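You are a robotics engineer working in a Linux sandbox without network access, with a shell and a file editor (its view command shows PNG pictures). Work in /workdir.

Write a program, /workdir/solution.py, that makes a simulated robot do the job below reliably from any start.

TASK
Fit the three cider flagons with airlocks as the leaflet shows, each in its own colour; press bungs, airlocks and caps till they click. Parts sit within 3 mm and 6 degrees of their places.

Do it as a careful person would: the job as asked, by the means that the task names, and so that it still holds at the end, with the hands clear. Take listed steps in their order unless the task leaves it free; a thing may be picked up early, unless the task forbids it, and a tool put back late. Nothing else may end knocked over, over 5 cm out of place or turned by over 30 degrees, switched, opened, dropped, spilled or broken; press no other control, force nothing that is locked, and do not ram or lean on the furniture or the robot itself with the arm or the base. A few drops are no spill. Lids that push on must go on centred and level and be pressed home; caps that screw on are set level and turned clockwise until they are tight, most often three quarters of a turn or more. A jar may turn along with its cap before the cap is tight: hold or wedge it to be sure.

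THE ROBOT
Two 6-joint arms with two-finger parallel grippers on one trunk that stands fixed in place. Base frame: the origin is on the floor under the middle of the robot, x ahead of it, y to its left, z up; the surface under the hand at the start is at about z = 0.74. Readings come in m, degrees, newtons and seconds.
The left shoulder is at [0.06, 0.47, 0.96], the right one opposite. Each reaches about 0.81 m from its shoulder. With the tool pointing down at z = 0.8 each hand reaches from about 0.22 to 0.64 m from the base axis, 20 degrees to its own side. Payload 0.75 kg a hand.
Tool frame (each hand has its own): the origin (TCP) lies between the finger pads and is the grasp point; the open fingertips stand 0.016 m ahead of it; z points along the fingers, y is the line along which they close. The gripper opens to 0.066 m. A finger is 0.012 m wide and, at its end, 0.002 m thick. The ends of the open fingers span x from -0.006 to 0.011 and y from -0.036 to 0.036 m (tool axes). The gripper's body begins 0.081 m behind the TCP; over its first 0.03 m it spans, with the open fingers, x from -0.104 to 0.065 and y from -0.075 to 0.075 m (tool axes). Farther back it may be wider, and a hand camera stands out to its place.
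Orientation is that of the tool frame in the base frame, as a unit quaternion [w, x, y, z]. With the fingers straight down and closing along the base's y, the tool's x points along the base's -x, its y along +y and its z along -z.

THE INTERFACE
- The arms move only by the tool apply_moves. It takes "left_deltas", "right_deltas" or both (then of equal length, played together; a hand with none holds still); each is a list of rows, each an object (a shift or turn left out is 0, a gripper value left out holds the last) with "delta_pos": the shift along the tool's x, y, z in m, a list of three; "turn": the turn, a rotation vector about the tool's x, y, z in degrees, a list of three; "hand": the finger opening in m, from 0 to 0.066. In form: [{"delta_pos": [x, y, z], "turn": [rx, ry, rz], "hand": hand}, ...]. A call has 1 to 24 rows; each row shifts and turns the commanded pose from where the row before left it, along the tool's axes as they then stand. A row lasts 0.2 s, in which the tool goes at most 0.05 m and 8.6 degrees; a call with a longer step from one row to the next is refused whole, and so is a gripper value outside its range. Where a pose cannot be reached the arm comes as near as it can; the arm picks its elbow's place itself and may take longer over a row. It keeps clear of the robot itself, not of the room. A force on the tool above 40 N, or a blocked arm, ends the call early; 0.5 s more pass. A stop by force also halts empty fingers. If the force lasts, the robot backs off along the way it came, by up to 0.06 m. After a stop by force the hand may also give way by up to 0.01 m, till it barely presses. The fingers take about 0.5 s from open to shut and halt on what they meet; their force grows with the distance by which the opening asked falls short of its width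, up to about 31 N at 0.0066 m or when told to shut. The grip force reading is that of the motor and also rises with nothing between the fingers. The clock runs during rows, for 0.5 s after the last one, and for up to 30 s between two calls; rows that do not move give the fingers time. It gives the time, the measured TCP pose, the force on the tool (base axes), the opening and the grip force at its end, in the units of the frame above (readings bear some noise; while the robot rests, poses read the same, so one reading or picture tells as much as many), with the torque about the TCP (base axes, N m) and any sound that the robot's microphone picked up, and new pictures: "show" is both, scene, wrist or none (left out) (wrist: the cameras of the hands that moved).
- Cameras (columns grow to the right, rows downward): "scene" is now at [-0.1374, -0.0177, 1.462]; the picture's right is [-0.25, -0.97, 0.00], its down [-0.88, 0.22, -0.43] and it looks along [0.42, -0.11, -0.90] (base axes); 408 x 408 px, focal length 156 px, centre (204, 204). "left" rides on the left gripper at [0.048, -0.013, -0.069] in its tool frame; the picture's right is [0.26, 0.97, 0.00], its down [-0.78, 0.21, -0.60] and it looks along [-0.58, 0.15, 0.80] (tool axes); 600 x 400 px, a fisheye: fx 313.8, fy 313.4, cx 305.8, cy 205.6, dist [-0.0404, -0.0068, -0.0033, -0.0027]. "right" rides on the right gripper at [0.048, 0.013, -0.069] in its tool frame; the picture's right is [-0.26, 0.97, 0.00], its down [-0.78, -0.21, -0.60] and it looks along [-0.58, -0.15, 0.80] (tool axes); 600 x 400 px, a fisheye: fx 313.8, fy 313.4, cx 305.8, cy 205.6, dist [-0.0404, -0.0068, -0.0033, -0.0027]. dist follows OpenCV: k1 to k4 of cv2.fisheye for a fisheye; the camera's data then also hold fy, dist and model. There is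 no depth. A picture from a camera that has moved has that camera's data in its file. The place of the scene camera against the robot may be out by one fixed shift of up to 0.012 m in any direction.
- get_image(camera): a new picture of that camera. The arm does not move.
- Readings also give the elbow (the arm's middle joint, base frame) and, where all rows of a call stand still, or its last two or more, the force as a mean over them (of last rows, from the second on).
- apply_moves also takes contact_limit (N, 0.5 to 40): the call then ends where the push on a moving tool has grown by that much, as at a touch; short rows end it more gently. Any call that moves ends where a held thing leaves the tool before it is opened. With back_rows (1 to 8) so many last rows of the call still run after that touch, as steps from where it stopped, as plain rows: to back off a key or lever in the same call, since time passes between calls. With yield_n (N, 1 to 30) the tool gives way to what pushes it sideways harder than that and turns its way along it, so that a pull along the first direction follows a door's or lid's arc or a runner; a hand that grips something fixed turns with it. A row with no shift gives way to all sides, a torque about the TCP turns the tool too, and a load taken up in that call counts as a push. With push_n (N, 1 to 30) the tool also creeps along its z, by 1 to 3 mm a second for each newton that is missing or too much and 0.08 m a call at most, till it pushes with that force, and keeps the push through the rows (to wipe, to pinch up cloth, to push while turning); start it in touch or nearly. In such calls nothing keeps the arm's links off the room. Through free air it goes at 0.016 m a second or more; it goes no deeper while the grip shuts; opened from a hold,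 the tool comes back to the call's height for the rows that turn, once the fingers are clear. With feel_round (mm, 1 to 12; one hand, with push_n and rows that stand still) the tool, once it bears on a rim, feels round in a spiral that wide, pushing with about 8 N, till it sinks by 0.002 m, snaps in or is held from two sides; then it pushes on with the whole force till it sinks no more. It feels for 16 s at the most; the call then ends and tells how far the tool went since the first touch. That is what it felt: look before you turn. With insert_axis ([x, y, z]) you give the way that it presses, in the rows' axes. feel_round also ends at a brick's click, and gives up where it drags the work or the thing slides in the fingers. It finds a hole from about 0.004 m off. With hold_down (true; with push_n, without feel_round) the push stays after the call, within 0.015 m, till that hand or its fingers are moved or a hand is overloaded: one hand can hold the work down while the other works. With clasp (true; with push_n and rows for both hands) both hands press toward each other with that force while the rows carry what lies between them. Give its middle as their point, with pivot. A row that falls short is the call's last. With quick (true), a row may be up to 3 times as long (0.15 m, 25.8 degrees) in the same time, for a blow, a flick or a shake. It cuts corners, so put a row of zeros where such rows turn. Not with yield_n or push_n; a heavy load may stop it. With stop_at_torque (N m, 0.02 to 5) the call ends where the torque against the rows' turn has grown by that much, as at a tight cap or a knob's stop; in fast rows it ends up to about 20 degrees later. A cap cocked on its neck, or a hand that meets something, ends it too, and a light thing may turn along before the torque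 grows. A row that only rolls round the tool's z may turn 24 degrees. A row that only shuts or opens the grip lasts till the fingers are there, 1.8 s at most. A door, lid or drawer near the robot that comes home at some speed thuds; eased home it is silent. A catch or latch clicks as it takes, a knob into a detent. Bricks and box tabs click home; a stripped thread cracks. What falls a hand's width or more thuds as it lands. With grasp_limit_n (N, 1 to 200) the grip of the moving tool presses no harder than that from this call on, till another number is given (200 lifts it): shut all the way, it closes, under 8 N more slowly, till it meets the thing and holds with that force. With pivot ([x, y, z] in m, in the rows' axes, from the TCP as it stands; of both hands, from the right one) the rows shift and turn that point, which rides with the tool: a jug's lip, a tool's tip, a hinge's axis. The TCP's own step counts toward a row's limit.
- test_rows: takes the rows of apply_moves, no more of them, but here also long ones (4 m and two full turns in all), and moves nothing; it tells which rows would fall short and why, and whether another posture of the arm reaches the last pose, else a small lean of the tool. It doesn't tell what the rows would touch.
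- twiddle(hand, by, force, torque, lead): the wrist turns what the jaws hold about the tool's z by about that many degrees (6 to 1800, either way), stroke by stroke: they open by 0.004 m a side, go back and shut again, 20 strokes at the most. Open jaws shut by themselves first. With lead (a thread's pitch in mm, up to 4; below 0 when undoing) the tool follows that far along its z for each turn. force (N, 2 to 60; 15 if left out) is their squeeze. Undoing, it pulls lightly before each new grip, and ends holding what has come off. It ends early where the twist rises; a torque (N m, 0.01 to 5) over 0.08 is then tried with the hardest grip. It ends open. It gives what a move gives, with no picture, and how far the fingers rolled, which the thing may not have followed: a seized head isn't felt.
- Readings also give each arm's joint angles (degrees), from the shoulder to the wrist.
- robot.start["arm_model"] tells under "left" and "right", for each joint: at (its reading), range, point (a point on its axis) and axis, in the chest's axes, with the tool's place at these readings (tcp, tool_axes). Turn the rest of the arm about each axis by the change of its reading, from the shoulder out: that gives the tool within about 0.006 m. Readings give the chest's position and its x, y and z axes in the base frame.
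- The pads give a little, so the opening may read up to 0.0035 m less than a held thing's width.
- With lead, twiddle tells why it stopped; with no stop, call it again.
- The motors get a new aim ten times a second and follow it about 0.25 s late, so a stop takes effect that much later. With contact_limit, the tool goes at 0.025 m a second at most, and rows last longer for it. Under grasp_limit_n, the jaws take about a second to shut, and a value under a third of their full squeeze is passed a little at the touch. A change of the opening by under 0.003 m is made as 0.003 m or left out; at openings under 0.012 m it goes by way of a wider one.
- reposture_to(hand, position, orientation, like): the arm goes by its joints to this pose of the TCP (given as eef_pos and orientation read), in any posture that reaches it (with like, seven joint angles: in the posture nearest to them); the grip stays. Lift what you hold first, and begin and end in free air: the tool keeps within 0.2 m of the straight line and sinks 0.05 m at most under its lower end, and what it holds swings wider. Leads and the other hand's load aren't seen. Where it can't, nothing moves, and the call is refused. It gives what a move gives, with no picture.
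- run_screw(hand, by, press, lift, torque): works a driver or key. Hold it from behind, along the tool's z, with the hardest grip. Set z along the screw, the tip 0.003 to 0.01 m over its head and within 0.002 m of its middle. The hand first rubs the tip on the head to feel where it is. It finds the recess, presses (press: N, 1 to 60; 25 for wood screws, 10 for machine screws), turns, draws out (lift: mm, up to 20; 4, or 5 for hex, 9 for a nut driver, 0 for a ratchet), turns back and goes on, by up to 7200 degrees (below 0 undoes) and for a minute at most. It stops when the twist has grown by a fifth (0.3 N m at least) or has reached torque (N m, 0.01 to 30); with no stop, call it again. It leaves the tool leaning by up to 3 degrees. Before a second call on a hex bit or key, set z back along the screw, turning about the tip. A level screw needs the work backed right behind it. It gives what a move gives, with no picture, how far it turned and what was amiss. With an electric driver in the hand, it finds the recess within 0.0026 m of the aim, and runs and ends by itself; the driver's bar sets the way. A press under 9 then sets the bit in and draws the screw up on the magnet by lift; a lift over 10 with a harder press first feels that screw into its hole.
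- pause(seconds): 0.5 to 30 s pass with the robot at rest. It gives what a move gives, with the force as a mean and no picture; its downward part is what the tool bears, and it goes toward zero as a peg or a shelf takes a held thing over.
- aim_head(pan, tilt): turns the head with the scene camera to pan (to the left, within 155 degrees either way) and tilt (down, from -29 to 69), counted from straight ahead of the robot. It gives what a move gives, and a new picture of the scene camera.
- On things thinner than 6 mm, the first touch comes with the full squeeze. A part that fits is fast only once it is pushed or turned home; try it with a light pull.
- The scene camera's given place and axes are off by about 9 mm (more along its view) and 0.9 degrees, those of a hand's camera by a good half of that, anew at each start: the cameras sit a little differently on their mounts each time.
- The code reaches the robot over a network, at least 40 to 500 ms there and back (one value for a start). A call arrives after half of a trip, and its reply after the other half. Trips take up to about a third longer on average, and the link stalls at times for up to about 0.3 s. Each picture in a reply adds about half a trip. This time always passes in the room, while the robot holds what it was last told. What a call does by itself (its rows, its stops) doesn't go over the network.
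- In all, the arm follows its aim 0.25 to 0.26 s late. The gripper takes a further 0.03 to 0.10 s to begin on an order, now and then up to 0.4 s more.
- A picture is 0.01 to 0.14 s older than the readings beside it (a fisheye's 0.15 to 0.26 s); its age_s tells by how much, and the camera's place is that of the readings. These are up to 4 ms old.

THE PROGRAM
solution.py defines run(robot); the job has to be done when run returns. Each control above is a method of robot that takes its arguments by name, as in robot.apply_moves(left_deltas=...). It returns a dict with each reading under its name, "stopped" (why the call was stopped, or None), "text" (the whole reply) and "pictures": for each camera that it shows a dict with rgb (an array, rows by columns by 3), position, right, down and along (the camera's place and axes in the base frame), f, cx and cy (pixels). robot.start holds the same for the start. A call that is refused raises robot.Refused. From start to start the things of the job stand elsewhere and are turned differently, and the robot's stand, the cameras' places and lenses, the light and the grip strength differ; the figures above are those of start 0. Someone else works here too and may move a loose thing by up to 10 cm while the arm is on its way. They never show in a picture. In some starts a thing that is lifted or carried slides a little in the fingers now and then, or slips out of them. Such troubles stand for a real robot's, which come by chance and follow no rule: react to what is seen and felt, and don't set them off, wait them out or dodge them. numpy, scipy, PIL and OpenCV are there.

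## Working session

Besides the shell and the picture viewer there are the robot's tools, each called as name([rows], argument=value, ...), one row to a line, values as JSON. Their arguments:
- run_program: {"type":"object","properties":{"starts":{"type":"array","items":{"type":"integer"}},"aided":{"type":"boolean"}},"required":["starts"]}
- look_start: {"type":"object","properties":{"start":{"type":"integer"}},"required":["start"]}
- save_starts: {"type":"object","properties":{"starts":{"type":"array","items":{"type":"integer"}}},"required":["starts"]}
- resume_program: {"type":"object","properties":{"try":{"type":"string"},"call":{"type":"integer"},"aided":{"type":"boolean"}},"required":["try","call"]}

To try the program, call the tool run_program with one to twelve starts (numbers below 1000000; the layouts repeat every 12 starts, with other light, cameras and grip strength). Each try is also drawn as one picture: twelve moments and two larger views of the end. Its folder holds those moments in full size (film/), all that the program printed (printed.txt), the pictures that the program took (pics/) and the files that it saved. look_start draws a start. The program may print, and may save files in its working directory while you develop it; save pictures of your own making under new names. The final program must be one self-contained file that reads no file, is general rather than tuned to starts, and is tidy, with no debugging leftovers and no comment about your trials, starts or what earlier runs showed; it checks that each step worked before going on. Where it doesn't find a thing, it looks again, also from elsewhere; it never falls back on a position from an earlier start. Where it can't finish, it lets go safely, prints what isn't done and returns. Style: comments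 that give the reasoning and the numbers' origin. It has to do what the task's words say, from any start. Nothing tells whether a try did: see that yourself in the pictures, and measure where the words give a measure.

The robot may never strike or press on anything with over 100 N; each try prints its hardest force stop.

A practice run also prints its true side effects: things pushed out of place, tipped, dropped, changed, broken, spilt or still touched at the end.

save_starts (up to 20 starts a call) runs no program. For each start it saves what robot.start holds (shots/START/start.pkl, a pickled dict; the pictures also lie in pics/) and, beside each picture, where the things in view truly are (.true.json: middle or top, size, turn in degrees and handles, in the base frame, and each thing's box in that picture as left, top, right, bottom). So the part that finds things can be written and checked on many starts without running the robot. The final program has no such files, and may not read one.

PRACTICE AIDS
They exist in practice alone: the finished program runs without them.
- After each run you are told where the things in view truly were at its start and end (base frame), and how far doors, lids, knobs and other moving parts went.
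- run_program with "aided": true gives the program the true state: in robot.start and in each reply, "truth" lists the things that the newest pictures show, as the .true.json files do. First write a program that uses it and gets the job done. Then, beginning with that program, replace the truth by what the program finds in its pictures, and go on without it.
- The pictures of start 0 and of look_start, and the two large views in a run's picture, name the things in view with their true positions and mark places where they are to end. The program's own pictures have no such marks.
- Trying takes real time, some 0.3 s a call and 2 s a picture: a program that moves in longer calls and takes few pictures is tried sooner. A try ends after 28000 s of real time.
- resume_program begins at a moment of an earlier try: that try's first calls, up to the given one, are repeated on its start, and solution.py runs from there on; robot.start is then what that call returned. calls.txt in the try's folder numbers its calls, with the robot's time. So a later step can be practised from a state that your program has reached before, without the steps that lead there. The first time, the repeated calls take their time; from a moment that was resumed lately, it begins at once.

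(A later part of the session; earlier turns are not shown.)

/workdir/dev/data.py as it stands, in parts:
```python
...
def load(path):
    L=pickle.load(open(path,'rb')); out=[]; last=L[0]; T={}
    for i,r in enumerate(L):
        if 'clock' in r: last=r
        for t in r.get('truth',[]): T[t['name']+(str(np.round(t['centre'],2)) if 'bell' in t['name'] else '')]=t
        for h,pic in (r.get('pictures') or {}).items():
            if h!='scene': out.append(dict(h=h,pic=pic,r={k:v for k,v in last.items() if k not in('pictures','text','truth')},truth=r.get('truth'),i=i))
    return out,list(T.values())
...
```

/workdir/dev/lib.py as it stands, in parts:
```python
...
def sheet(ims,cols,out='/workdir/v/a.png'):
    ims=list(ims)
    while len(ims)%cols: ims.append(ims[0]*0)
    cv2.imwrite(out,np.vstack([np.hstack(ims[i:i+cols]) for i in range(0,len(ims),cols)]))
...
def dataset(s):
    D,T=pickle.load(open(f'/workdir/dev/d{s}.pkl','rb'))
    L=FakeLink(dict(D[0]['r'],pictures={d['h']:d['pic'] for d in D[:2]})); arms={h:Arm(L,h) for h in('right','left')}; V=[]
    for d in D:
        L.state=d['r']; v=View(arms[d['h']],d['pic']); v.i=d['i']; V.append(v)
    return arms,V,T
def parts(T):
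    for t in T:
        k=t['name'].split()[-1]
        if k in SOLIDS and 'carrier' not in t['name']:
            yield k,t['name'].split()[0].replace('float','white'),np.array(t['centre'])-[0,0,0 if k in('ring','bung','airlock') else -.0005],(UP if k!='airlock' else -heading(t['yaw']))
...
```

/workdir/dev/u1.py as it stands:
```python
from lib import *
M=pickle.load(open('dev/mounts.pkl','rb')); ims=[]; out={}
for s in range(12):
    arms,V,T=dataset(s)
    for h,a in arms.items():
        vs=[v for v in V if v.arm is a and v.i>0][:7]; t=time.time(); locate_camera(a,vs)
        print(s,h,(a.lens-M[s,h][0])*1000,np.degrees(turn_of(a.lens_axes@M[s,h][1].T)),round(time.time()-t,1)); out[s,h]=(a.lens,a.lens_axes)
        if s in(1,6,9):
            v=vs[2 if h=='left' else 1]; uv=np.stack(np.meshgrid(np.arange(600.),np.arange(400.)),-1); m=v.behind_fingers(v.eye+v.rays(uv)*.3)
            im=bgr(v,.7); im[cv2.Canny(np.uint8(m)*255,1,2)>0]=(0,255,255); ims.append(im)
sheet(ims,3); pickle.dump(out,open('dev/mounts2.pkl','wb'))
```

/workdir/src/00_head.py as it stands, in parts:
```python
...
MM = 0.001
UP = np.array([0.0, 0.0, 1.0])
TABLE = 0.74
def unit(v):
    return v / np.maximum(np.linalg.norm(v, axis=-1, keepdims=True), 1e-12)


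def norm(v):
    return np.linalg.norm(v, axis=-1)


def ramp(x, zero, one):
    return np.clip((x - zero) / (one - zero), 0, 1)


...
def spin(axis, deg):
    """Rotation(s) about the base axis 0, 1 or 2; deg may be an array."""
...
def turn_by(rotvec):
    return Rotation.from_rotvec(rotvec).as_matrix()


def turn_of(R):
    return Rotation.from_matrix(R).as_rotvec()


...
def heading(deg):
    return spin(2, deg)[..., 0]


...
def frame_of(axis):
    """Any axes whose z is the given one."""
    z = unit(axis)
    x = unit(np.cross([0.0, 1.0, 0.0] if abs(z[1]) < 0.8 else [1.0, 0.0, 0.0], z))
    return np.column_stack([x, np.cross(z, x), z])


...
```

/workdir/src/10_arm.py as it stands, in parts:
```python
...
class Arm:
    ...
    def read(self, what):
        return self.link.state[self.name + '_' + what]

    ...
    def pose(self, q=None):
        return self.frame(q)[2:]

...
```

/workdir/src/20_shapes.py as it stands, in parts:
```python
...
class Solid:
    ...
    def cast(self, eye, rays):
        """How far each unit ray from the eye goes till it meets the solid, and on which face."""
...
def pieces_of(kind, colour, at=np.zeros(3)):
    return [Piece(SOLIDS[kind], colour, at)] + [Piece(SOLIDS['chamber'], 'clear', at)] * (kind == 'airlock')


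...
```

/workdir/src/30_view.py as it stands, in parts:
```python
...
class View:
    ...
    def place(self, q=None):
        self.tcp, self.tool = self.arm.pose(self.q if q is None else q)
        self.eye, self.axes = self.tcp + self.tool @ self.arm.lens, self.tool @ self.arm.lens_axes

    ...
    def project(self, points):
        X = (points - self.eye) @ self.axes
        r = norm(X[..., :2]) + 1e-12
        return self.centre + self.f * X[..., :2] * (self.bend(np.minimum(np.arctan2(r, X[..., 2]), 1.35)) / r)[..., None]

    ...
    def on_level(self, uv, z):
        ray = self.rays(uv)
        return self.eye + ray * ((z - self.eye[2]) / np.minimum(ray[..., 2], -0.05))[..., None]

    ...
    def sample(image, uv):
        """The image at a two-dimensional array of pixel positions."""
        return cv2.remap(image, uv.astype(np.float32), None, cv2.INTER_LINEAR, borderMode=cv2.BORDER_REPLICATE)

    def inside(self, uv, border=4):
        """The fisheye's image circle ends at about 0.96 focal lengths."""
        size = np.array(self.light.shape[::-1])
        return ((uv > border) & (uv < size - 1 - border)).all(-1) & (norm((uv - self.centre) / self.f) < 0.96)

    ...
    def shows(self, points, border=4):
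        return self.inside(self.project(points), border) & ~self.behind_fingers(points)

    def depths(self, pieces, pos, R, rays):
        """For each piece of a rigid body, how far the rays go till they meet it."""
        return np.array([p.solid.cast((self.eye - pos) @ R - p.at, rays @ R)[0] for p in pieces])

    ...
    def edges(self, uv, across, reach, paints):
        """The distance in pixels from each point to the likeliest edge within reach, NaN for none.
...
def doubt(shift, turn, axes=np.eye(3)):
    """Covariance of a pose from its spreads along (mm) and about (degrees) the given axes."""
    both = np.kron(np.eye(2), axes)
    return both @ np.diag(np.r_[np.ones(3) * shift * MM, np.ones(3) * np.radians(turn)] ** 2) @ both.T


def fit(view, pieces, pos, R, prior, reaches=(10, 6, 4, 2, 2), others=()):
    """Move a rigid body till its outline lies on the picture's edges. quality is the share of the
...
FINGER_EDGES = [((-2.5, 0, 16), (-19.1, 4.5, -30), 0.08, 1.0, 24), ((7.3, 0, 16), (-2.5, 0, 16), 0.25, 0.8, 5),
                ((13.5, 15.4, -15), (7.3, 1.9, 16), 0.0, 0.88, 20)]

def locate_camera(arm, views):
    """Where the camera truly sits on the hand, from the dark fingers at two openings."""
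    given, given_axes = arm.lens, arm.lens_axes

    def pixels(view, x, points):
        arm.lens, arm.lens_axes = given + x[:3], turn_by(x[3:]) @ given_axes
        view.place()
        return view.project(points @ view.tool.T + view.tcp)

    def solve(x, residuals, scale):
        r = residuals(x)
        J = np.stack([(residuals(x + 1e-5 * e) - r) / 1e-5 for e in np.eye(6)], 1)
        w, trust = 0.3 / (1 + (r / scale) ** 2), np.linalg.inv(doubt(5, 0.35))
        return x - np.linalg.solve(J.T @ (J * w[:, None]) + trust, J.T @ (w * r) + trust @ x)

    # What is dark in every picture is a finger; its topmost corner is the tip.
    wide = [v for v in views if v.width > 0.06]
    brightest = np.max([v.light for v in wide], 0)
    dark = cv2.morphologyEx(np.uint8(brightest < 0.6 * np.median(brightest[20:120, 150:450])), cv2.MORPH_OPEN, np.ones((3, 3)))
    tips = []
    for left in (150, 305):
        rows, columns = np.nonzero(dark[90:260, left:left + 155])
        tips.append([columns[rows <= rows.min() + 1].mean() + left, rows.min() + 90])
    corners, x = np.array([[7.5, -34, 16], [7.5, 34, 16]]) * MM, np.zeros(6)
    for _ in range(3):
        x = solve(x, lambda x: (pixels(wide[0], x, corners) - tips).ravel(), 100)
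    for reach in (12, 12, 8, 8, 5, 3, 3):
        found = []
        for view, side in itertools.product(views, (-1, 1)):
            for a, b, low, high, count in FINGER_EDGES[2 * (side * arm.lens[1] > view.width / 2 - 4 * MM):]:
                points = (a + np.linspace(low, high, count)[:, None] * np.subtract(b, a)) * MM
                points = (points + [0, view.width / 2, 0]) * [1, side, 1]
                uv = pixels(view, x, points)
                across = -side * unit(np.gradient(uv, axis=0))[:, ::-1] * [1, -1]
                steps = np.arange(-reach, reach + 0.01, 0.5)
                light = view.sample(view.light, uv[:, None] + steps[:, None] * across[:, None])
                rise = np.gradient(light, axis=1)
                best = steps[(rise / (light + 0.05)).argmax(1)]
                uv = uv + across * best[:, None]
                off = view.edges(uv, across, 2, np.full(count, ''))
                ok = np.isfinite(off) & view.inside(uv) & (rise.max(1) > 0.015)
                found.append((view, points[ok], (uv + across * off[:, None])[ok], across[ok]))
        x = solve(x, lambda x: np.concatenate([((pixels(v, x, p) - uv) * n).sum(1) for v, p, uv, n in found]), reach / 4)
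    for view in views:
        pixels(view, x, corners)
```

View /workdir/v/a.png

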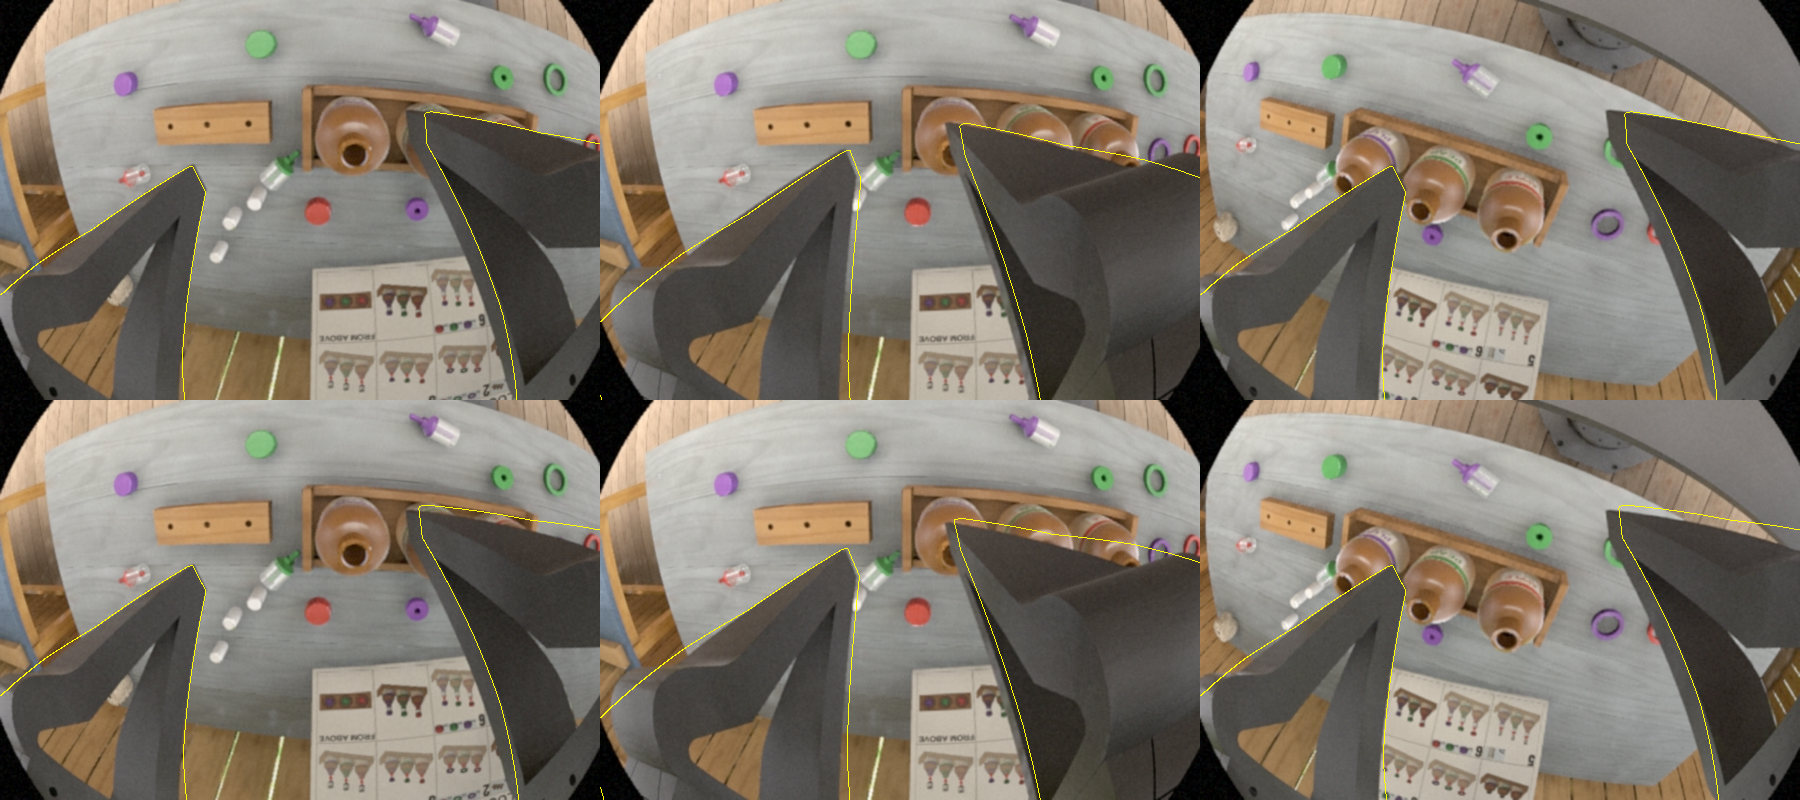

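```bash
cd /workdir; python3 - <<'EOF'
s=open('src/30_view.py').read()
i=s.index("def locate_camera")
s=s[:i]+'''def locate_camera(arm, views):
    """Where the camera truly sits on the hand, from the dark fingers at more than one opening."""
    given, given_axes = arm.lens, arm.lens_axes

    def pixels(view, x, points):
        arm.lens, arm.lens_axes = given + x[:3], turn_by(x[3:]) @ given_axes
        view.place()
        return view.project(points @ view.tool.T + view.tcp)

    def lines(x, margin):
        for view, side in itertools.product(views, (-1, 1)):
            unseen = side * (given[1] + x[1]) > view.width / 2 - margin
            for a, b, low, high, count in FINGER_EDGES[2 * unseen:]:
                points = (a + np.linspace(low, high, count)[:, None] * np.subtract(b, a)) * MM
                points = (points + [0, view.width / 2, 0]) * [1, side, 1]
                uv = pixels(view, x, points)
                yield view, points, uv, -side * unit(np.gradient(uv, axis=0))[:, ::-1] * [1, -1]

    # First try every shift out to three times the stated error, for the one with the most contrast.
    shifts = np.array(list(itertools.product(np.arange(-14, 15, 2) * MM, repeat=3)))
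    x, contrast = np.zeros(6), 0
    for view, points, _, across in lines(x, 10 * MM):
        uv = pixels(view, x, points - shifts[:, None])
        contrast += (view.sample(view.light, uv + 6 * across) - view.sample(view.light, uv - 6 * across)).sum(1)
    x[:3] = shifts[contrast.argmax()]
    trust = np.linalg.inv(doubt(5, 0.35))
    for reach in (10, 8, 6, 4, 3, 2):
        J, misses = [], []
        for view, points, uv, across in lines(x, 4 * MM):
            off = view.edges(uv, across, reach, np.full(len(uv), ''))
            beside = uv + across * (np.nan_to_num(off) + np.array([[2], [-2]]))[..., None]
            outer, inner = view.sample(view.light, beside)
            ok = np.isfinite(off) & view.inside(uv) & (outer > inner + 0.06)
            J.append(np.stack([((pixels(view, x + 1e-5 * e, points) - uv) * across).sum(1)[ok] for e in np.eye(6)], 1) / 1e-5)
            misses.append(off[ok])
        J, misses = np.concatenate(J), np.concatenate(misses)
        w = 0.3 / (1 + (3 * misses / reach) ** 2)
        x = x + np.linalg.solve(J.T @ (J * w[:, None]) + trust, J.T @ (w * misses) - trust @ x)
    for view in views:
        pixels(view, x, np.zeros(3))
    return np.mean(np.abs(misses) < 1)
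'''
open('src/30_view.py','w').write(s)
s=open('dev/u1.py').read()
s=s.replace("t=time.time(); locate_camera(a,vs)","t=time.time(); l0,R0=a.lens,a.lens_axes; g=locate_camera(a,vs)").replace("round(time.time()-t,1))","round(g,2),(a.lens-l0)*1000,np.degrees(turn_of(a.lens_axes@R0.T)),round(time.time()-t,1))").replace("s in(1,6,9)","s in(8,6,9)")
open('dev/u1.py','w').write(s)
EOF
python3 dev/u1.py
```

```text
0 right [ 0.18 -0.    0.  ] [-0.   -0.14 -0.  ] 0.99 [-3.78 -6.19  1.89] [-0.13 -0.45  0.16] 0.5
0 left [-0.   -0.19 -0.17] [-0.07  0.01 -0.08] 0.99 [ 2.9   3.31 -1.21] [-0.45 -0.04 -0.31] 0.5
1 right [ 0.03  0.1  -0.05] [ 0.02 -0.04  0.05] 0.99 [-0.73  5.32 -2.  ] [ 0.05 -0.21  0.26] 0.5
1 left [-0.02 -0.37 -0.13] [-0.12 -0.   -0.14] 1.0 [ 7.14 -3.36 -7.27] [-0.47  0.1  -0.44] 0.5
2 right [-0.02  0.09 -0.19] [0.03 0.03 0.03] 0.99 [ 4.78  0.19 -8.33] [0.07 0.15 0.04] 0.5
2 left [ 0.03  0.11 -0.1 ] [ 0.08 -0.01  0.03] 1.0 [-4.33 -4.06  7.17] [0.06 0.35 0.01] 0.5
3 right [0.09 0.19 0.01] [ 0.09 -0.08  0.06] 0.99 [ 0.06 -0.96 -1.3 ] [ 0.69  0.09 -0.21] 0.5
3 left [ 0.06 -0.11 -0.11] [-0.05 -0.04 -0.05] 0.98 [-3.98 -0.6   5.85] [-0.32  0.04 -0.16] 0.5
4 right [ 0.03 -0.03 -0.2 ] [-0.02  0.01 -0.02] 0.98 [-1.59  2.56  0.86] [-0.3  -0.08  0.08] 0.5
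4 left [-0.01 -0.03 -0.15] [-0.01  0.03 -0.01] 0.99 [-3.81 -3.33  1.79] [-0.23  0.3   0.48] 0.5
5 right [ 0.14 -0.06 -0.15] [-0.02 -0.06 -0.04] 0.98 [  3.47   0.5  -10.61] [ 0.18 -0.22 -0.43] 0.5
5 left [ 0.07  0.1  -0.09] [ 0.04 -0.02  0.04] 0.99 [ 3.94 -0.42 -9.01] [0.04 0.12 0.09] 0.5
6 right [-0.08  0.   -0.2 ] [-0.02  0.07  0.01] 1.0 [ 1.52 -0.76 -4.18] [-0.24  0.1  -0.02] 0.5
6 left [-0.01 -0.24 -0.07] [-0.1  -0.01 -0.09] 0.99 [ 0.44 -2.19 -4.02] [-0.47  0.18 -0.21] 0.5
7 right [-0.03  0.02 -0.2 ] [ 0.02  0.06 -0.  ] 0.98 [-2.7   0.06 -0.65] [ 0.19  0.22 -0.12] 0.5
7 left [-0.04 -0.08 -0.18] [ 0.    0.03 -0.05] 1.0 [-0.72 -6.04 -4.51] [ 0.4   0.17 -0.67] 0.5
8 right [ 2.03  4.52 -7.6 ] [ 0.13 -0.05  1.14] 0.99 [-6.68  0.79  1.53] [ 0.23 -0.03  0.62] 0.5
8 left [ 0.16  0.01 -0.06] [ 0.   -0.1   0.01] 0.99 [ 1.19  1.8  -3.81] [-0.24 -0.35  0.27] 0.5
9 right [ 0.01 -0.08 -0.16] [-0.06  0.03 -0.01] 0.99 [-8.4  -2.44  3.6 ] [-0.36  0.11  0.51] 0.5
9 left [ 0.01 -0.14 -0.1 ] [-0.07  0.   -0.03] 1.0 [-4.97  4.34 -3.42] [-0.53  0.03  0.02] 0.5
10 right [ 0.1  -0.23 -0.17] [-0.09 -0.04 -0.08] 1.0 [  8.97   2.13 -15.08] [-0.24 -0.   -0.52] 0.5
10 left [ 0.05 -0.06 -0.17] [-0.03 -0.01 -0.02] 0.99 [2.23 0.33 0.52] [-0.27  0.4   0.12] 0.5
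11 right [ 0.15  0.01 -0.05] [ 0.02 -0.1  -0.01] 0.99 [0.48 4.   1.51] [ 0.31 -0.16 -0.31] 0.5
11 left [-0.08  0.03 -0.33] [ 0.04  0.13 -0.  ] 0.99 [ 0.75  2.98 -2.6 ] [0.19 0.7  0.07] 0.5
```

```bash
cd /workdir; sed -i 's/np.arange(-14, 15, 2) \* MM/np.arange(-18, 19, 2) * MM/; s/out to three times the stated error/out to four times the stated error/' src/30_view.py
cat > src/40_find.py <<'EOF'


# ---------------------------------------------------------------- finding things
# The tilts of its axis (degrees from upright) at which a part can rest; the first is the usual one.
RESTS = {'ring': (0, 90), 'bung': (0, 180, 90, 60), 'airlock': (90, 180), 'bell': (0, 180, 90), 'cap': (0, 180, 90)}
Sighting = namedtuple('Sighting', 'kind colour pos axis score view')


def corners_of(kind):
    return np.concatenate([p.solid.corners for p in pieces_of(kind, None)])


def underside(kind, axis):
    """How far a part reaches below its middle."""
    return (corners_of(kind) @ [norm(axis[:2]), -axis[2]]).max()


def whiteness(view):
    """How much brighter than the table round it each colourless pixel is, from 0 to 1."""
    light = cv2.resize(view.light, None, fx=0.25, fy=0.25, interpolation=cv2.INTER_AREA)
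    grey = np.float32((cv2.resize(view.tint, light.shape[::-1]) < 0.3) & (light > 0.5 * np.median(light[:35])))
    size = int(np.clip(0.1 * view.f[0] / 4 / (view.eye[2] - TABLE), 15, 61)) | 1
    filler = cv2.GaussianBlur(light * grey, (0, 0), size / 3) / (cv2.GaussianBlur(grey, (0, 0), size / 3) + 1e-6)
    table = cv2.medianBlur(np.uint8(255 * np.where(grey > 0, light, filler)), size)
    table = cv2.resize(np.float32(table) / 255, view.light.shape[::-1])
    return ramp(view.light / (table + 0.02), 1.05, 1.17) * ramp(view.tint, 0.3, 0.2)


class Patch:
    """The piece of a picture round one blob, against which guesses at what it is are scored."""

    def __init__(self, view, colour, blob, share, others):
        self.view, self.colour, self.others = view, colour, others
        rows, columns = np.nonzero(blob)
        self.middle = np.array([columns.mean(), rows.mean()])
        half = 0.05 * view.f[0] / norm(view.on_level(self.middle, TABLE + 0.015) - view.eye)
        uv = self.middle + np.stack(np.meshgrid(*[np.linspace(-half, half, 44)] * 2), -1)
        near = cv2.dilate(np.uint8(blob), np.ones((5, 5)))
        shade = view.sample(share * near * np.minimum(view.light / np.percentile(view.light[blob], 75), 1), uv)
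        rays = view.rays(uv).reshape(-1, 3)
        ends = view.on_level(uv, TABLE + 0.03).reshape(-1, 3)
        free = view.shows(ends, 1)
        for body in others:
            free &= view.depths(*body, rays).min(0) > norm(ends - view.eye)
        self.uv, self.rays, self.shade = uv.reshape(-1, 2)[free], rays[free], shade.ravel()[free]

    def drawn(self, pieces, pos, R):
        """The body's shade by light from above, with its hollows dark; NaN behind clear plastic."""
        solid, eye, rays = pieces[0].solid, (self.view.eye - pos) @ R, self.rays @ R
        far, face = solid.cast(eye, rays)
        hit = np.isfinite(far)
        out, up = solid.normals[face].T
        rise = out * (unit((eye + rays * np.where(hit, far, 0)[:, None])[:, :2]) @ R[2, :2]) + up * R[2, 2]
        hollow = (out < -0.5) | ((up < -0.5) & (solid.corners[face, 1] > 5 * MM))
        shade = hit * np.where(hollow, 0.45, 0.7 + 0.3 * rise)
        for piece in pieces[1:]:
            shade[piece.solid.cast(eye, rays)[0] < far] = np.nan
        return shade

    def likeness(self, shade):
        return np.nansum(np.minimum(shade, self.shade)) / (np.nansum(np.maximum(shade, self.shade)) + 1e-6)

    def guess(self, kind, axis):
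        """The part at rest with this axis, shifted till it covers the blob."""
        pieces, R, z = pieces_of(kind, self.colour), frame_of(axis), TABLE + underside(kind, axis)
        aim = self.middle
        for _ in range(2):
            shade = np.nan_to_num(self.drawn(pieces, self.view.on_level(aim, z), R))
            if shade.sum() > 0 and self.shade.sum() > 0:
                aim = aim + self.shade @ self.uv / self.shade.sum() - shade @ self.uv / shade.sum()
        pos = self.view.on_level(aim, z)
        return self.likeness(self.drawn(pieces, pos, R)), kind, pos, R

    def identify(self, kinds, any_rest, slack):
        """The best reading of the blob. slack is how far out the camera's place may be, in mm."""
        best = Sighting(None, None, None, None, 0.0, self.view)
        for kind in kinds:
            for tilt in RESTS[kind][:None if any_rest else 1]:
                lying = tilt % 180 != 0
                guesses = [self.guess(kind, spin(2, yaw) @ spin(1, tilt) @ UP) for yaw in range(0, 360, 30 if lying else 360)]
                for like, _, pos, R in sorted(guesses, key=lambda g: -g[0])[:2]:
                    if like > 0.25:
                        pieces = pieces_of(kind, self.colour)
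                        prior = doubt([10 + slack, 10 + slack, slack], [slack / 2, slack / 2, 15 if lying else 1])
                        reach = 2 + 0.005 * self.view.f[0] / norm(pos - self.view.eye)
                        found = fit(self.view, pieces, pos, R, prior, (reach, reach * 0.7, 3, 2), self.others)
                        score = self.likeness(self.drawn(pieces, found.pos, found.R)) * (0.5 + found.quality / 2)
                        if found.count > 15 and score > best.score:
                            best = Sighting(kind, self.colour, found.pos, found.R[:, 2], score, self.view)
        return best


def scan(view, wanted, where, others=(), any_rest=False, slack=2.0):
    """Sightings of parts on the table. wanted maps each colour to the kinds that are looked for;
    where tells for a place on the table whether to look there."""
    found = []
    for colour, kinds in wanted.items():
        share = whiteness(view) if colour == 'white' else view.paint[colour]
        mask = cv2.morphologyEx(np.uint8(share > 0.5), cv2.MORPH_OPEN, np.ones((3, 3)))
        count, labels, boxes, middles = cv2.connectedComponentsWithStats(mask)
        for i in range(1, count):
            pos = view.on_level(middles[i], TABLE + 0.015)
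            area = boxes[i, cv2.CC_STAT_AREA] * (norm(pos - view.eye) / view.f[0] / MM) ** 2
            if 150 < area < 3200 and norm(pos - view.eye) < 0.65 and view.inside(middles[i]) and where(pos):
                found.append(Patch(view, colour, labels == i, share, others).identify(kinds, any_rest, slack))
    return [s for s in found if s.score > 0.45]


def clusters(sightings):
    """Sightings grouped by what and where they are, the best borne out first."""
    groups = []
    for s in sorted(sightings, key=lambda s: -s.score):
        group = next((g for g in groups if g[0][:2] == s[:2] and norm(g[0].pos - s.pos) < 0.02), None)
        groups.append([s]) if group is None else group.append(s)
    return sorted(groups, key=lambda g: -sum((s.score - 0.4) ** 2 for s in g))


class Bearings:
    """Self-calibration. The joints' zeros and the arms' stands are chosen so that all pictures agree
    on where each landmark is, and put it at its known height. Lengths of the residuals are in units
    of what is left unexplained: about 1 mm and 0.2 degrees across the view, 2 % along it."""
    SPREAD = np.r_[np.radians([1, 1, 1, 3, 3, 3]), [8 * MM] * 3, [0.005] * 3]

    def __init__(self, arms):
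        self.arms, self.marks, self.seen = arms, {}, []

    def add(self, view, name, pos, z):
        self.marks.setdefault(name, np.r_[pos[:2], z])
        self.seen.append((view.arm, view.q, name, (pos - view.eye) @ view.axes))

    def solve(self, scales=(2,), anchor=0.01):
        names, arms = list(self.marks), self.arms
        marks = np.array([self.marks[n] for n in names])
        owner, index = (np.array(c) for c in zip(*[(arms.index(s[0]), names.index(s[2])) for s in self.seen]))
        joints, seen = np.array([s[1] for s in self.seen]), np.array([s[3] for s in self.seen])
        ray, far = unit(seen), norm(seen)[:, None]

        def residuals(errors, marks):
            r = np.zeros(seen.shape)
            for k, arm in enumerate(arms):
                arm.error = errors[k]
                tcp, R = arm.pose(joints[owner == k])
                r[owner == k] = (np.einsum('ni,nij->nj', marks[index[owner == k]] - tcp, R) - arm.lens) @ arm.lens_axes
            along = ((r - seen) * ray).sum(1)[:, None] * ray
            return (r - seen - along) / (MM + 0.0035 * far) + along / (MM + 0.02 * far)

        errors, home = np.array([a.error for a in arms]), marks.copy()
        trust = np.r_[np.tile(self.SPREAD, 2), np.full(2 * len(names), anchor)] ** -2
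        for scale in scales:
            r = residuals(errors, marks)
            J = np.zeros((len(r), 3, len(trust)))
            for i, e in enumerate(np.eye(12)):
                J[np.arange(len(r)), :, 12 * owner + i] = (residuals(errors + 1e-6 * e, marks) - r) / 1e-6
            for i, e in enumerate(np.eye(3)[:2]):
                J[np.arange(len(r)), :, 24 + 2 * index + i] = (residuals(errors, marks + 1e-6 * e) - r) / 1e-6
            J, w = J.reshape(r.size, -1), np.repeat(1 / (1 + (norm(r) / scale) ** 2), 3)
            state = np.r_[errors.ravel(), (marks - home)[:, :2].ravel()]
            step = -np.linalg.solve(J.T @ (J * w[:, None]) + np.diag(trust), J.T @ (w * r.ravel()) + trust * state)
            errors = errors + step[:24].reshape(2, 12)
            marks[:, :2] += step[24:].reshape(-1, 2)
        self.marks = dict(zip(names, marks))
        return np.median(norm(residuals(errors, marks)))


class Grid:
    """Cells on the table, as far as the arms can reach."""

    def __init__(self, cell):
        self.cell, self.corner = cell, np.array([0.0, -1.05])
        self.xy = self.corner + np.stack(np.mgrid[0:1.1:cell, 0:2.1:cell], -1)

    def index(self, points):
        i = np.clip(np.rint((points[..., :2] - self.corner) / self.cell).astype(int), 0, np.array(self.xy.shape[:2]) - 1)
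        return i[..., 0], i[..., 1]

    def gather(self, views, z, image):
        """The mean, over the views that show it, of each cell's value at height z in image(view)."""
        points = np.dstack([self.xy, np.full(self.xy.shape[:2], z)])
        total, count = 0.0, 0.0
        for view in views:
            uv = view.project(points)
            coarse = np.stack(np.meshgrid(*[np.arange(0.0, n, 4) for n in view.light.shape[::-1]]), -1)
            open_ = np.float32(view.shows(view.eye + 0.3 * view.rays(coarse), 1))
            weight = (view.sample(open_, uv / 4) > 0.99) * view.inside(uv) * ramp(norm(points - view.eye), 0.7, 0.45)
            total, count = total + weight * view.sample(np.float32(image(view)), uv), count + weight
        return np.float32(total / (count + 0.3))

    def match(self, image, pattern, size, yaws):
        """The place and yaw at which pattern(x, y) fits the image best, and its score."""
        offsets = np.stack(np.mgrid[-size:size + 1e-6:self.cell, -size:size + 1e-6:self.cell], -1)
        best = (-np.inf,)
        for yaw in yaws:
            kernel = pattern(*np.moveaxis(offsets @ spin(2, yaw)[:2, :2], -1, 0)) * 1.0
            kernel = np.where(kernel > 0, kernel / kernel[kernel > 0].sum(), kernel / max(-kernel[kernel < 0].sum(), 1))
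            score = cv2.filter2D(image, -1, np.float32(kernel), borderType=cv2.BORDER_CONSTANT)
            i = np.unravel_index(score.argmax(), score.shape)
            best = max(best, (float(score[i]), tuple(self.xy[i]), yaw))
        return np.array(best[1]), best[2], best[0]


def find_mouths(views, grid):
    """The middle mouth and the row's yaw: three dark discs in brown rims, a pitch apart."""
    def dark_in_brown(view):
        level = np.log(view.light + 0.02)
        return cv2.GaussianBlur(view.paint['brown'], (0, 0), 3) * ramp(cv2.GaussianBlur(level, (0, 0), 10) - level, 0.1, 0.6)

    def pattern(x, y):
        r = np.hypot(x, np.abs(np.abs(y) - PITCH / 2) - PITCH / 2)
        return (r < 0.01) * 1.0 - ((r > 0.015) & (r < 0.022))
    return grid.match(grid.gather(views, MOUTH, dark_in_brown), pattern, 0.14, range(-90, 90, 3))


def find_stand(views, grid, carrier):
    """The wooden airlock stand, 0.19 by 0.06 m, with table round it."""
    wood = grid.gather(views, TABLE + 0.026, lambda v: v.paint['brown'])
    wood[carrier] = 0.3

    def pattern(x, y):
        out = np.maximum(np.abs(x) - 0.03, np.abs(y) - 0.095)
        return (out < 0) * 1.0 - ((out > 0.008) & (out < 0.03))
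    return grid.match(wood, pattern, 0.14, range(-90, 90, 3))


def find_table(views, grid):
    """The bare table's cells, and the foot of the leaflet: a straight edge, 0.42 m long, behind
    which the ground looks warmer than the table without being wood."""
    def warmth(view):
        warm = (view.rgb[..., 0] - view.rgb[..., 2]) / (view.light + 0.05)
        return warm - np.median(warm[:150][view.inside_mask[:150] & (view.tint[:150] < 0.25)])
    paper = grid.gather(views, TABLE, lambda v: ramp(warmth(v), 0.03, 0.08) * ramp(v.tint, 0.3, 0.22))
    bare = grid.gather(views, TABLE, lambda v: ramp(warmth(v), 0.08, 0.03) * ramp(v.tint, 0.35, 0.28))

    def pattern(x, y):
        return np.sign(x) * ((np.abs(x) < 0.04) & (np.abs(y) < 0.21))
    return bare, grid.match(paper, pattern, 0.22, range(-40, 41, 2)), paper
EOF
cat > dev/u3.py <<'EOF'
from lib import *
for s in map(int,sys.argv[1:]):
    arms,V,T=dataset(s); t0=time.time(); S=[]
    for h,a in arms.items():
        vs=[v for v in V if v.arm is a and v.i>0][:7]; locate_camera(a,vs); S+=vs
    B=Bearings(list(arms.values())); P=list(parts(T)); ok=lambda p:0.12<p[0]<0.9 and abs(p[1])<.95
    raw=[x for v in S for x in scan(v,{c:('ring','bung','cap') for c in COLOURS},ok,slack=15)]
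    raw=[x for x in raw if x.score>.6]
    for x in raw: B.add(x.view,x[:2],x.pos,TABLE+underside(x.kind,UP))
    r=B.solve((30,15,8,4,2,2),1); t1=time.time()
    for v in V: v.place()
    tr={(k,c):p for k,c,p,a in P}; A=np.array([B.marks[k][:2] for k in B.marks]); Bt=np.array([tr[k][:2] for k in B.marks])
    Ac,Bc=A-np.median(A,0),Bt-np.median(Bt,0); keep=norm(A-Bt)<.04; Ac,Bc=A-A[keep].mean(0),Bt-Bt[keep].mean(0); th=np.degrees(np.arctan2((Ac[:,0]*Bc[:,1]-Ac[:,1]*Bc[:,0])[keep].sum(),(Ac*Bc)[keep].sum()))
    to=lambda p:np.r_[spin(2,th)[:2,:2]@(p[:2]-A[keep].mean(0))+Bt[keep].mean(0),p[2:]]
    wrong=sum(norm(x.pos-tr[x[:2]])>.07 for x in raw)
    print(s,'n',len(raw),'wrong',wrong,'res %.2f'%r,'gauge',(Bt-A)[keep].mean(0)*1000,round(th,2),'marks',np.array([norm(to(a)-b) for a,b in zip(A,Bt)]).round(4)*1000,'t %.1f'%(t1-t0))
    pickle.dump(({h:(a.error,a.lens,a.lens_axes) for h,a in arms.items()},th,A[keep].mean(0),Bt[keep].mean(0)),open(f'dev/cal{s}.pkl','wb'))
EOF
(python3 dev/u3.py 0 1 2 3 4 5 & python3 dev/u3.py 6 7 8 9 10 11; wait) 2>&1 | sort -n
```

```text
0 n 44 wrong 0 res 0.25 gauge [1.35 2.34] 0.32 marks [2.9 1.2 0.9 1.2 2.3 1.5 1.2 1.2 1.9] t 4.2
1 n 54 wrong 1 res 0.39 gauge [-2.9  -2.45] -0.34 marks [0.7 1.6 0.2 0.4 0.9 0.8 0.7 0.3 0.5] t 4.6
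2 n 43 wrong 0 res 0.31 gauge [-5.02  0.57] -0.07 marks [1.2 1.3 0.9 0.2 0.9 1.1 0.7 0.8 0.9] t 4.3
3 n 43 wrong 4 res 0.47 gauge [-6.14  1.54] 0.36 marks [2.5 2.3 1.3 1.4 0.8 1.2 1.6 2.3 2.4] t 4.3
4 n 53 wrong 2 res 0.32 gauge [-7.8   1.97] 0.4 marks [2.4 3.2 0.8 1.7 1.6 2.2 1.2 1.4 2.2] t 5.6
5 n 39 wrong 7 res 0.60 gauge [-7.31 -3.77] -0.83 marks [1.7 1.7 3.1 1.3 1.4 0.5 1.5 2.5 2. ] t 4.1
6 n 43 wrong 4 res 0.46 gauge [-3.11 -1.47] -0.34 marks [2.3 2.9 1.  2.1 0.6 1.2 1.4 0.7 2. ] t 4.6
7 n 43 wrong 2 res 0.37 gauge [ 2.61 -4.03] -0.51 marks [3.5 3.1 0.5 2.1 1.5 2.3 2.3 2.4 2.7] t 3.9
8 n 46 wrong 5 res 0.42 gauge [-1.52  2.88] 0.26 marks [2.9 2.3 3.8 3.3 1.1 1.8 1.8 2.9 3.5] t 4.4
9 n 48 wrong 5 res 0.42 gauge [-4.75 -6.  ] -0.53 marks [2.  1.9 0.2 0.5 1.4 0.5 0.5 0.8 0.5] t 4.5
10 n 41 wrong 3 res 0.31 gauge [-2.59 -0.45] 0.03 marks [3.4 4.4 2.3 1.5 2.  1.2 2.5 2.9 2.2] t 4.4
11 n 47 wrong 0 res 0.40 gauge [-3.32 -0.96] -0.15 marks [3.4 1.5 2.5 0.5 0.6 0.8 0.7 1.3 2. ] t 4.7
```

```bash
cd /workdir; sed -i 's/view.inside_mask\[:150\] \& (view.tint\[:150\] < 0.25)/(view.light[:150] > 0.2) \& (view.tint[:150] < 0.25)/' src/40_find.py
cat >> dev/lib.py <<'EOF'
def calibrated(s):
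    arms,V,T=dataset(s); cal,th,A,B=pickle.load(open(f'/workdir/dev/cal{s}.pkl','rb'))
    for h,a in arms.items(): a.error,a.lens,a.lens_axes=cal[h]
    for v in V: v.place()
    fro=lambda p:np.r_[spin(2,-th)[:2,:2]@(np.array(p[:2])-B)+A,p[2:]]
    T=[dict(t,centre=fro(t['centre']),yaw=t['yaw']-th) for t in T]
    S=[v for a in arms.values() for v in [v for v in V if v.arm is a and v.i>0][:7]]
    return arms,V,S,T
EOF
cat > dev/u4.py <<'EOF'
from lib import *
ims=[]
for s in map(int,sys.argv[2:]):
    arms,V,S,T=calibrated(s); t0=time.time(); tr={t['name']:t for t in T}
    G=Grid(.004); c,yaw,sc=find_mouths(S,G); t1=time.time()
    loc=(G.xy-c)@spin(2,yaw)[:2,:2]; car=(np.abs(loc)<[.075,.19]).all(-1)
    st=find_stand(S,G,car); bare,lf,paper=find_table(S,G)
    L=tr.get('leaflet'); foot=L and L['centre'][:2]-.0965*heading(L['yaw']+90)[:2]
    print(s,'carrier',(c-tr['flagon carrier']['centre'][:2])*1000,yaw,round(sc,2),'stand',(st[0]-tr['airlock stand']['centre'][:2])*1000,st[1],round(st[2],2),'leaf',lf[0],lf[1],round(lf[2],2),L and ((lf[0]-foot)*1000,round(L['yaw']+90)),'t %.1f %.1f'%(t1-t0,time.time()-t1))
    im=(np.dstack([bare,bare*.5+paper,paper])*255).clip(0,255).astype(np.uint8); ims.append(im)
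sheet(ims,3,f'v/{sys.argv[1]}.png')
EOF
(python3 dev/u4.py a 0 1 2 3 4 5 & python3 dev/u4.py b 6 7 8 9 10 11; wait) 2>&1 | sort -n; python3 -c "
import cv2,numpy as np; cv2.imwrite('v/a.png',np.vstack([cv2.imread('v/a.png'),cv2.imread('v/b.png')]))"
```

```text
0 carrier [-2.07  0.27] 0 0.78 stand [0.7  0.23] 0 0.9 leaf [ 0.66 -0.34] 0 0.89 None t 1.5 3.7
1 carrier [-1.64 -0.32] 0 0.81 stand [-2.59  0.87] -6 0.9 leaf [ 0.69 -0.24] -6 0.81 None t 1.2 3.1
2 carrier [-3.18 -1.41] 0 0.75 stand [-2.55 -1.4 ] 0 0.92 leaf [ 0.7  -0.07] 0 0.77 (array([-0.7 , -0.32]), 2) t 1.3 3.2
3 carrier [-1.3   1.58] 0 0.74 stand [-6.28 -6.46] 0 0.89 leaf [0.73 0.13] -14 0.79 None t 1.3 3.4
4 carrier [-2.75 -2.23] 0 0.79 stand [-3.51 -2.27] 0 0.91 leaf [ 0.76 -0.14] 8 0.7 None t 1.4 2.9
5 carrier [ 1.49 -2.21] 0 0.78 stand [-2.13 -2.17] 0 0.92 leaf [ 0.69 -0.02] 4 0.78 None t 1.2 3.1
6 carrier [-1.92  0.64] 0 0.73 stand [-2.8  -3.34] 0 0.91 leaf [ 0.64 -0.03] 6 0.85 (array([ 2.05, -0.01]), 5) t 1.4 3.9
7 carrier [-1.52 -0.5 ] 0 0.77 stand [-3.37 -4.47] 3 0.89 leaf [ 0.74 -0.01] -4 0.65 None t 1.3 3.1
8 carrier [ 0.81 -1.01] 0 0.76 stand [-0.71 -1.03] 0 0.9 leaf [ 0.69 -0.21] 8 0.81 (array([ 3.17, -0.48]), 8) t 1.3 3.4
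9 carrier [-1.86  2.08] 0 0.8 stand [-3.8   2.11] 0 0.88 leaf [ 0.7  -0.09] 4 0.74 (array([ 2.99, -5.99]), 5) t 1.3 3.2
10 carrier [-0.53  1.52] 0 0.74 stand [-3.34 -6.48] 0 0.89 leaf [0.69 0.1 ] -8 0.83 (array([ 2.72, -4.44]), -9) t 1.3 3.0
11 carrier [-3.43 -0.79] 0 0.84 stand [ 0.71 -0.78] 0 0.9 leaf [ 0.62 -0.32] -2 0.8 (array([ 0.84, -3.75]), -2) t 1.2 3.0
```

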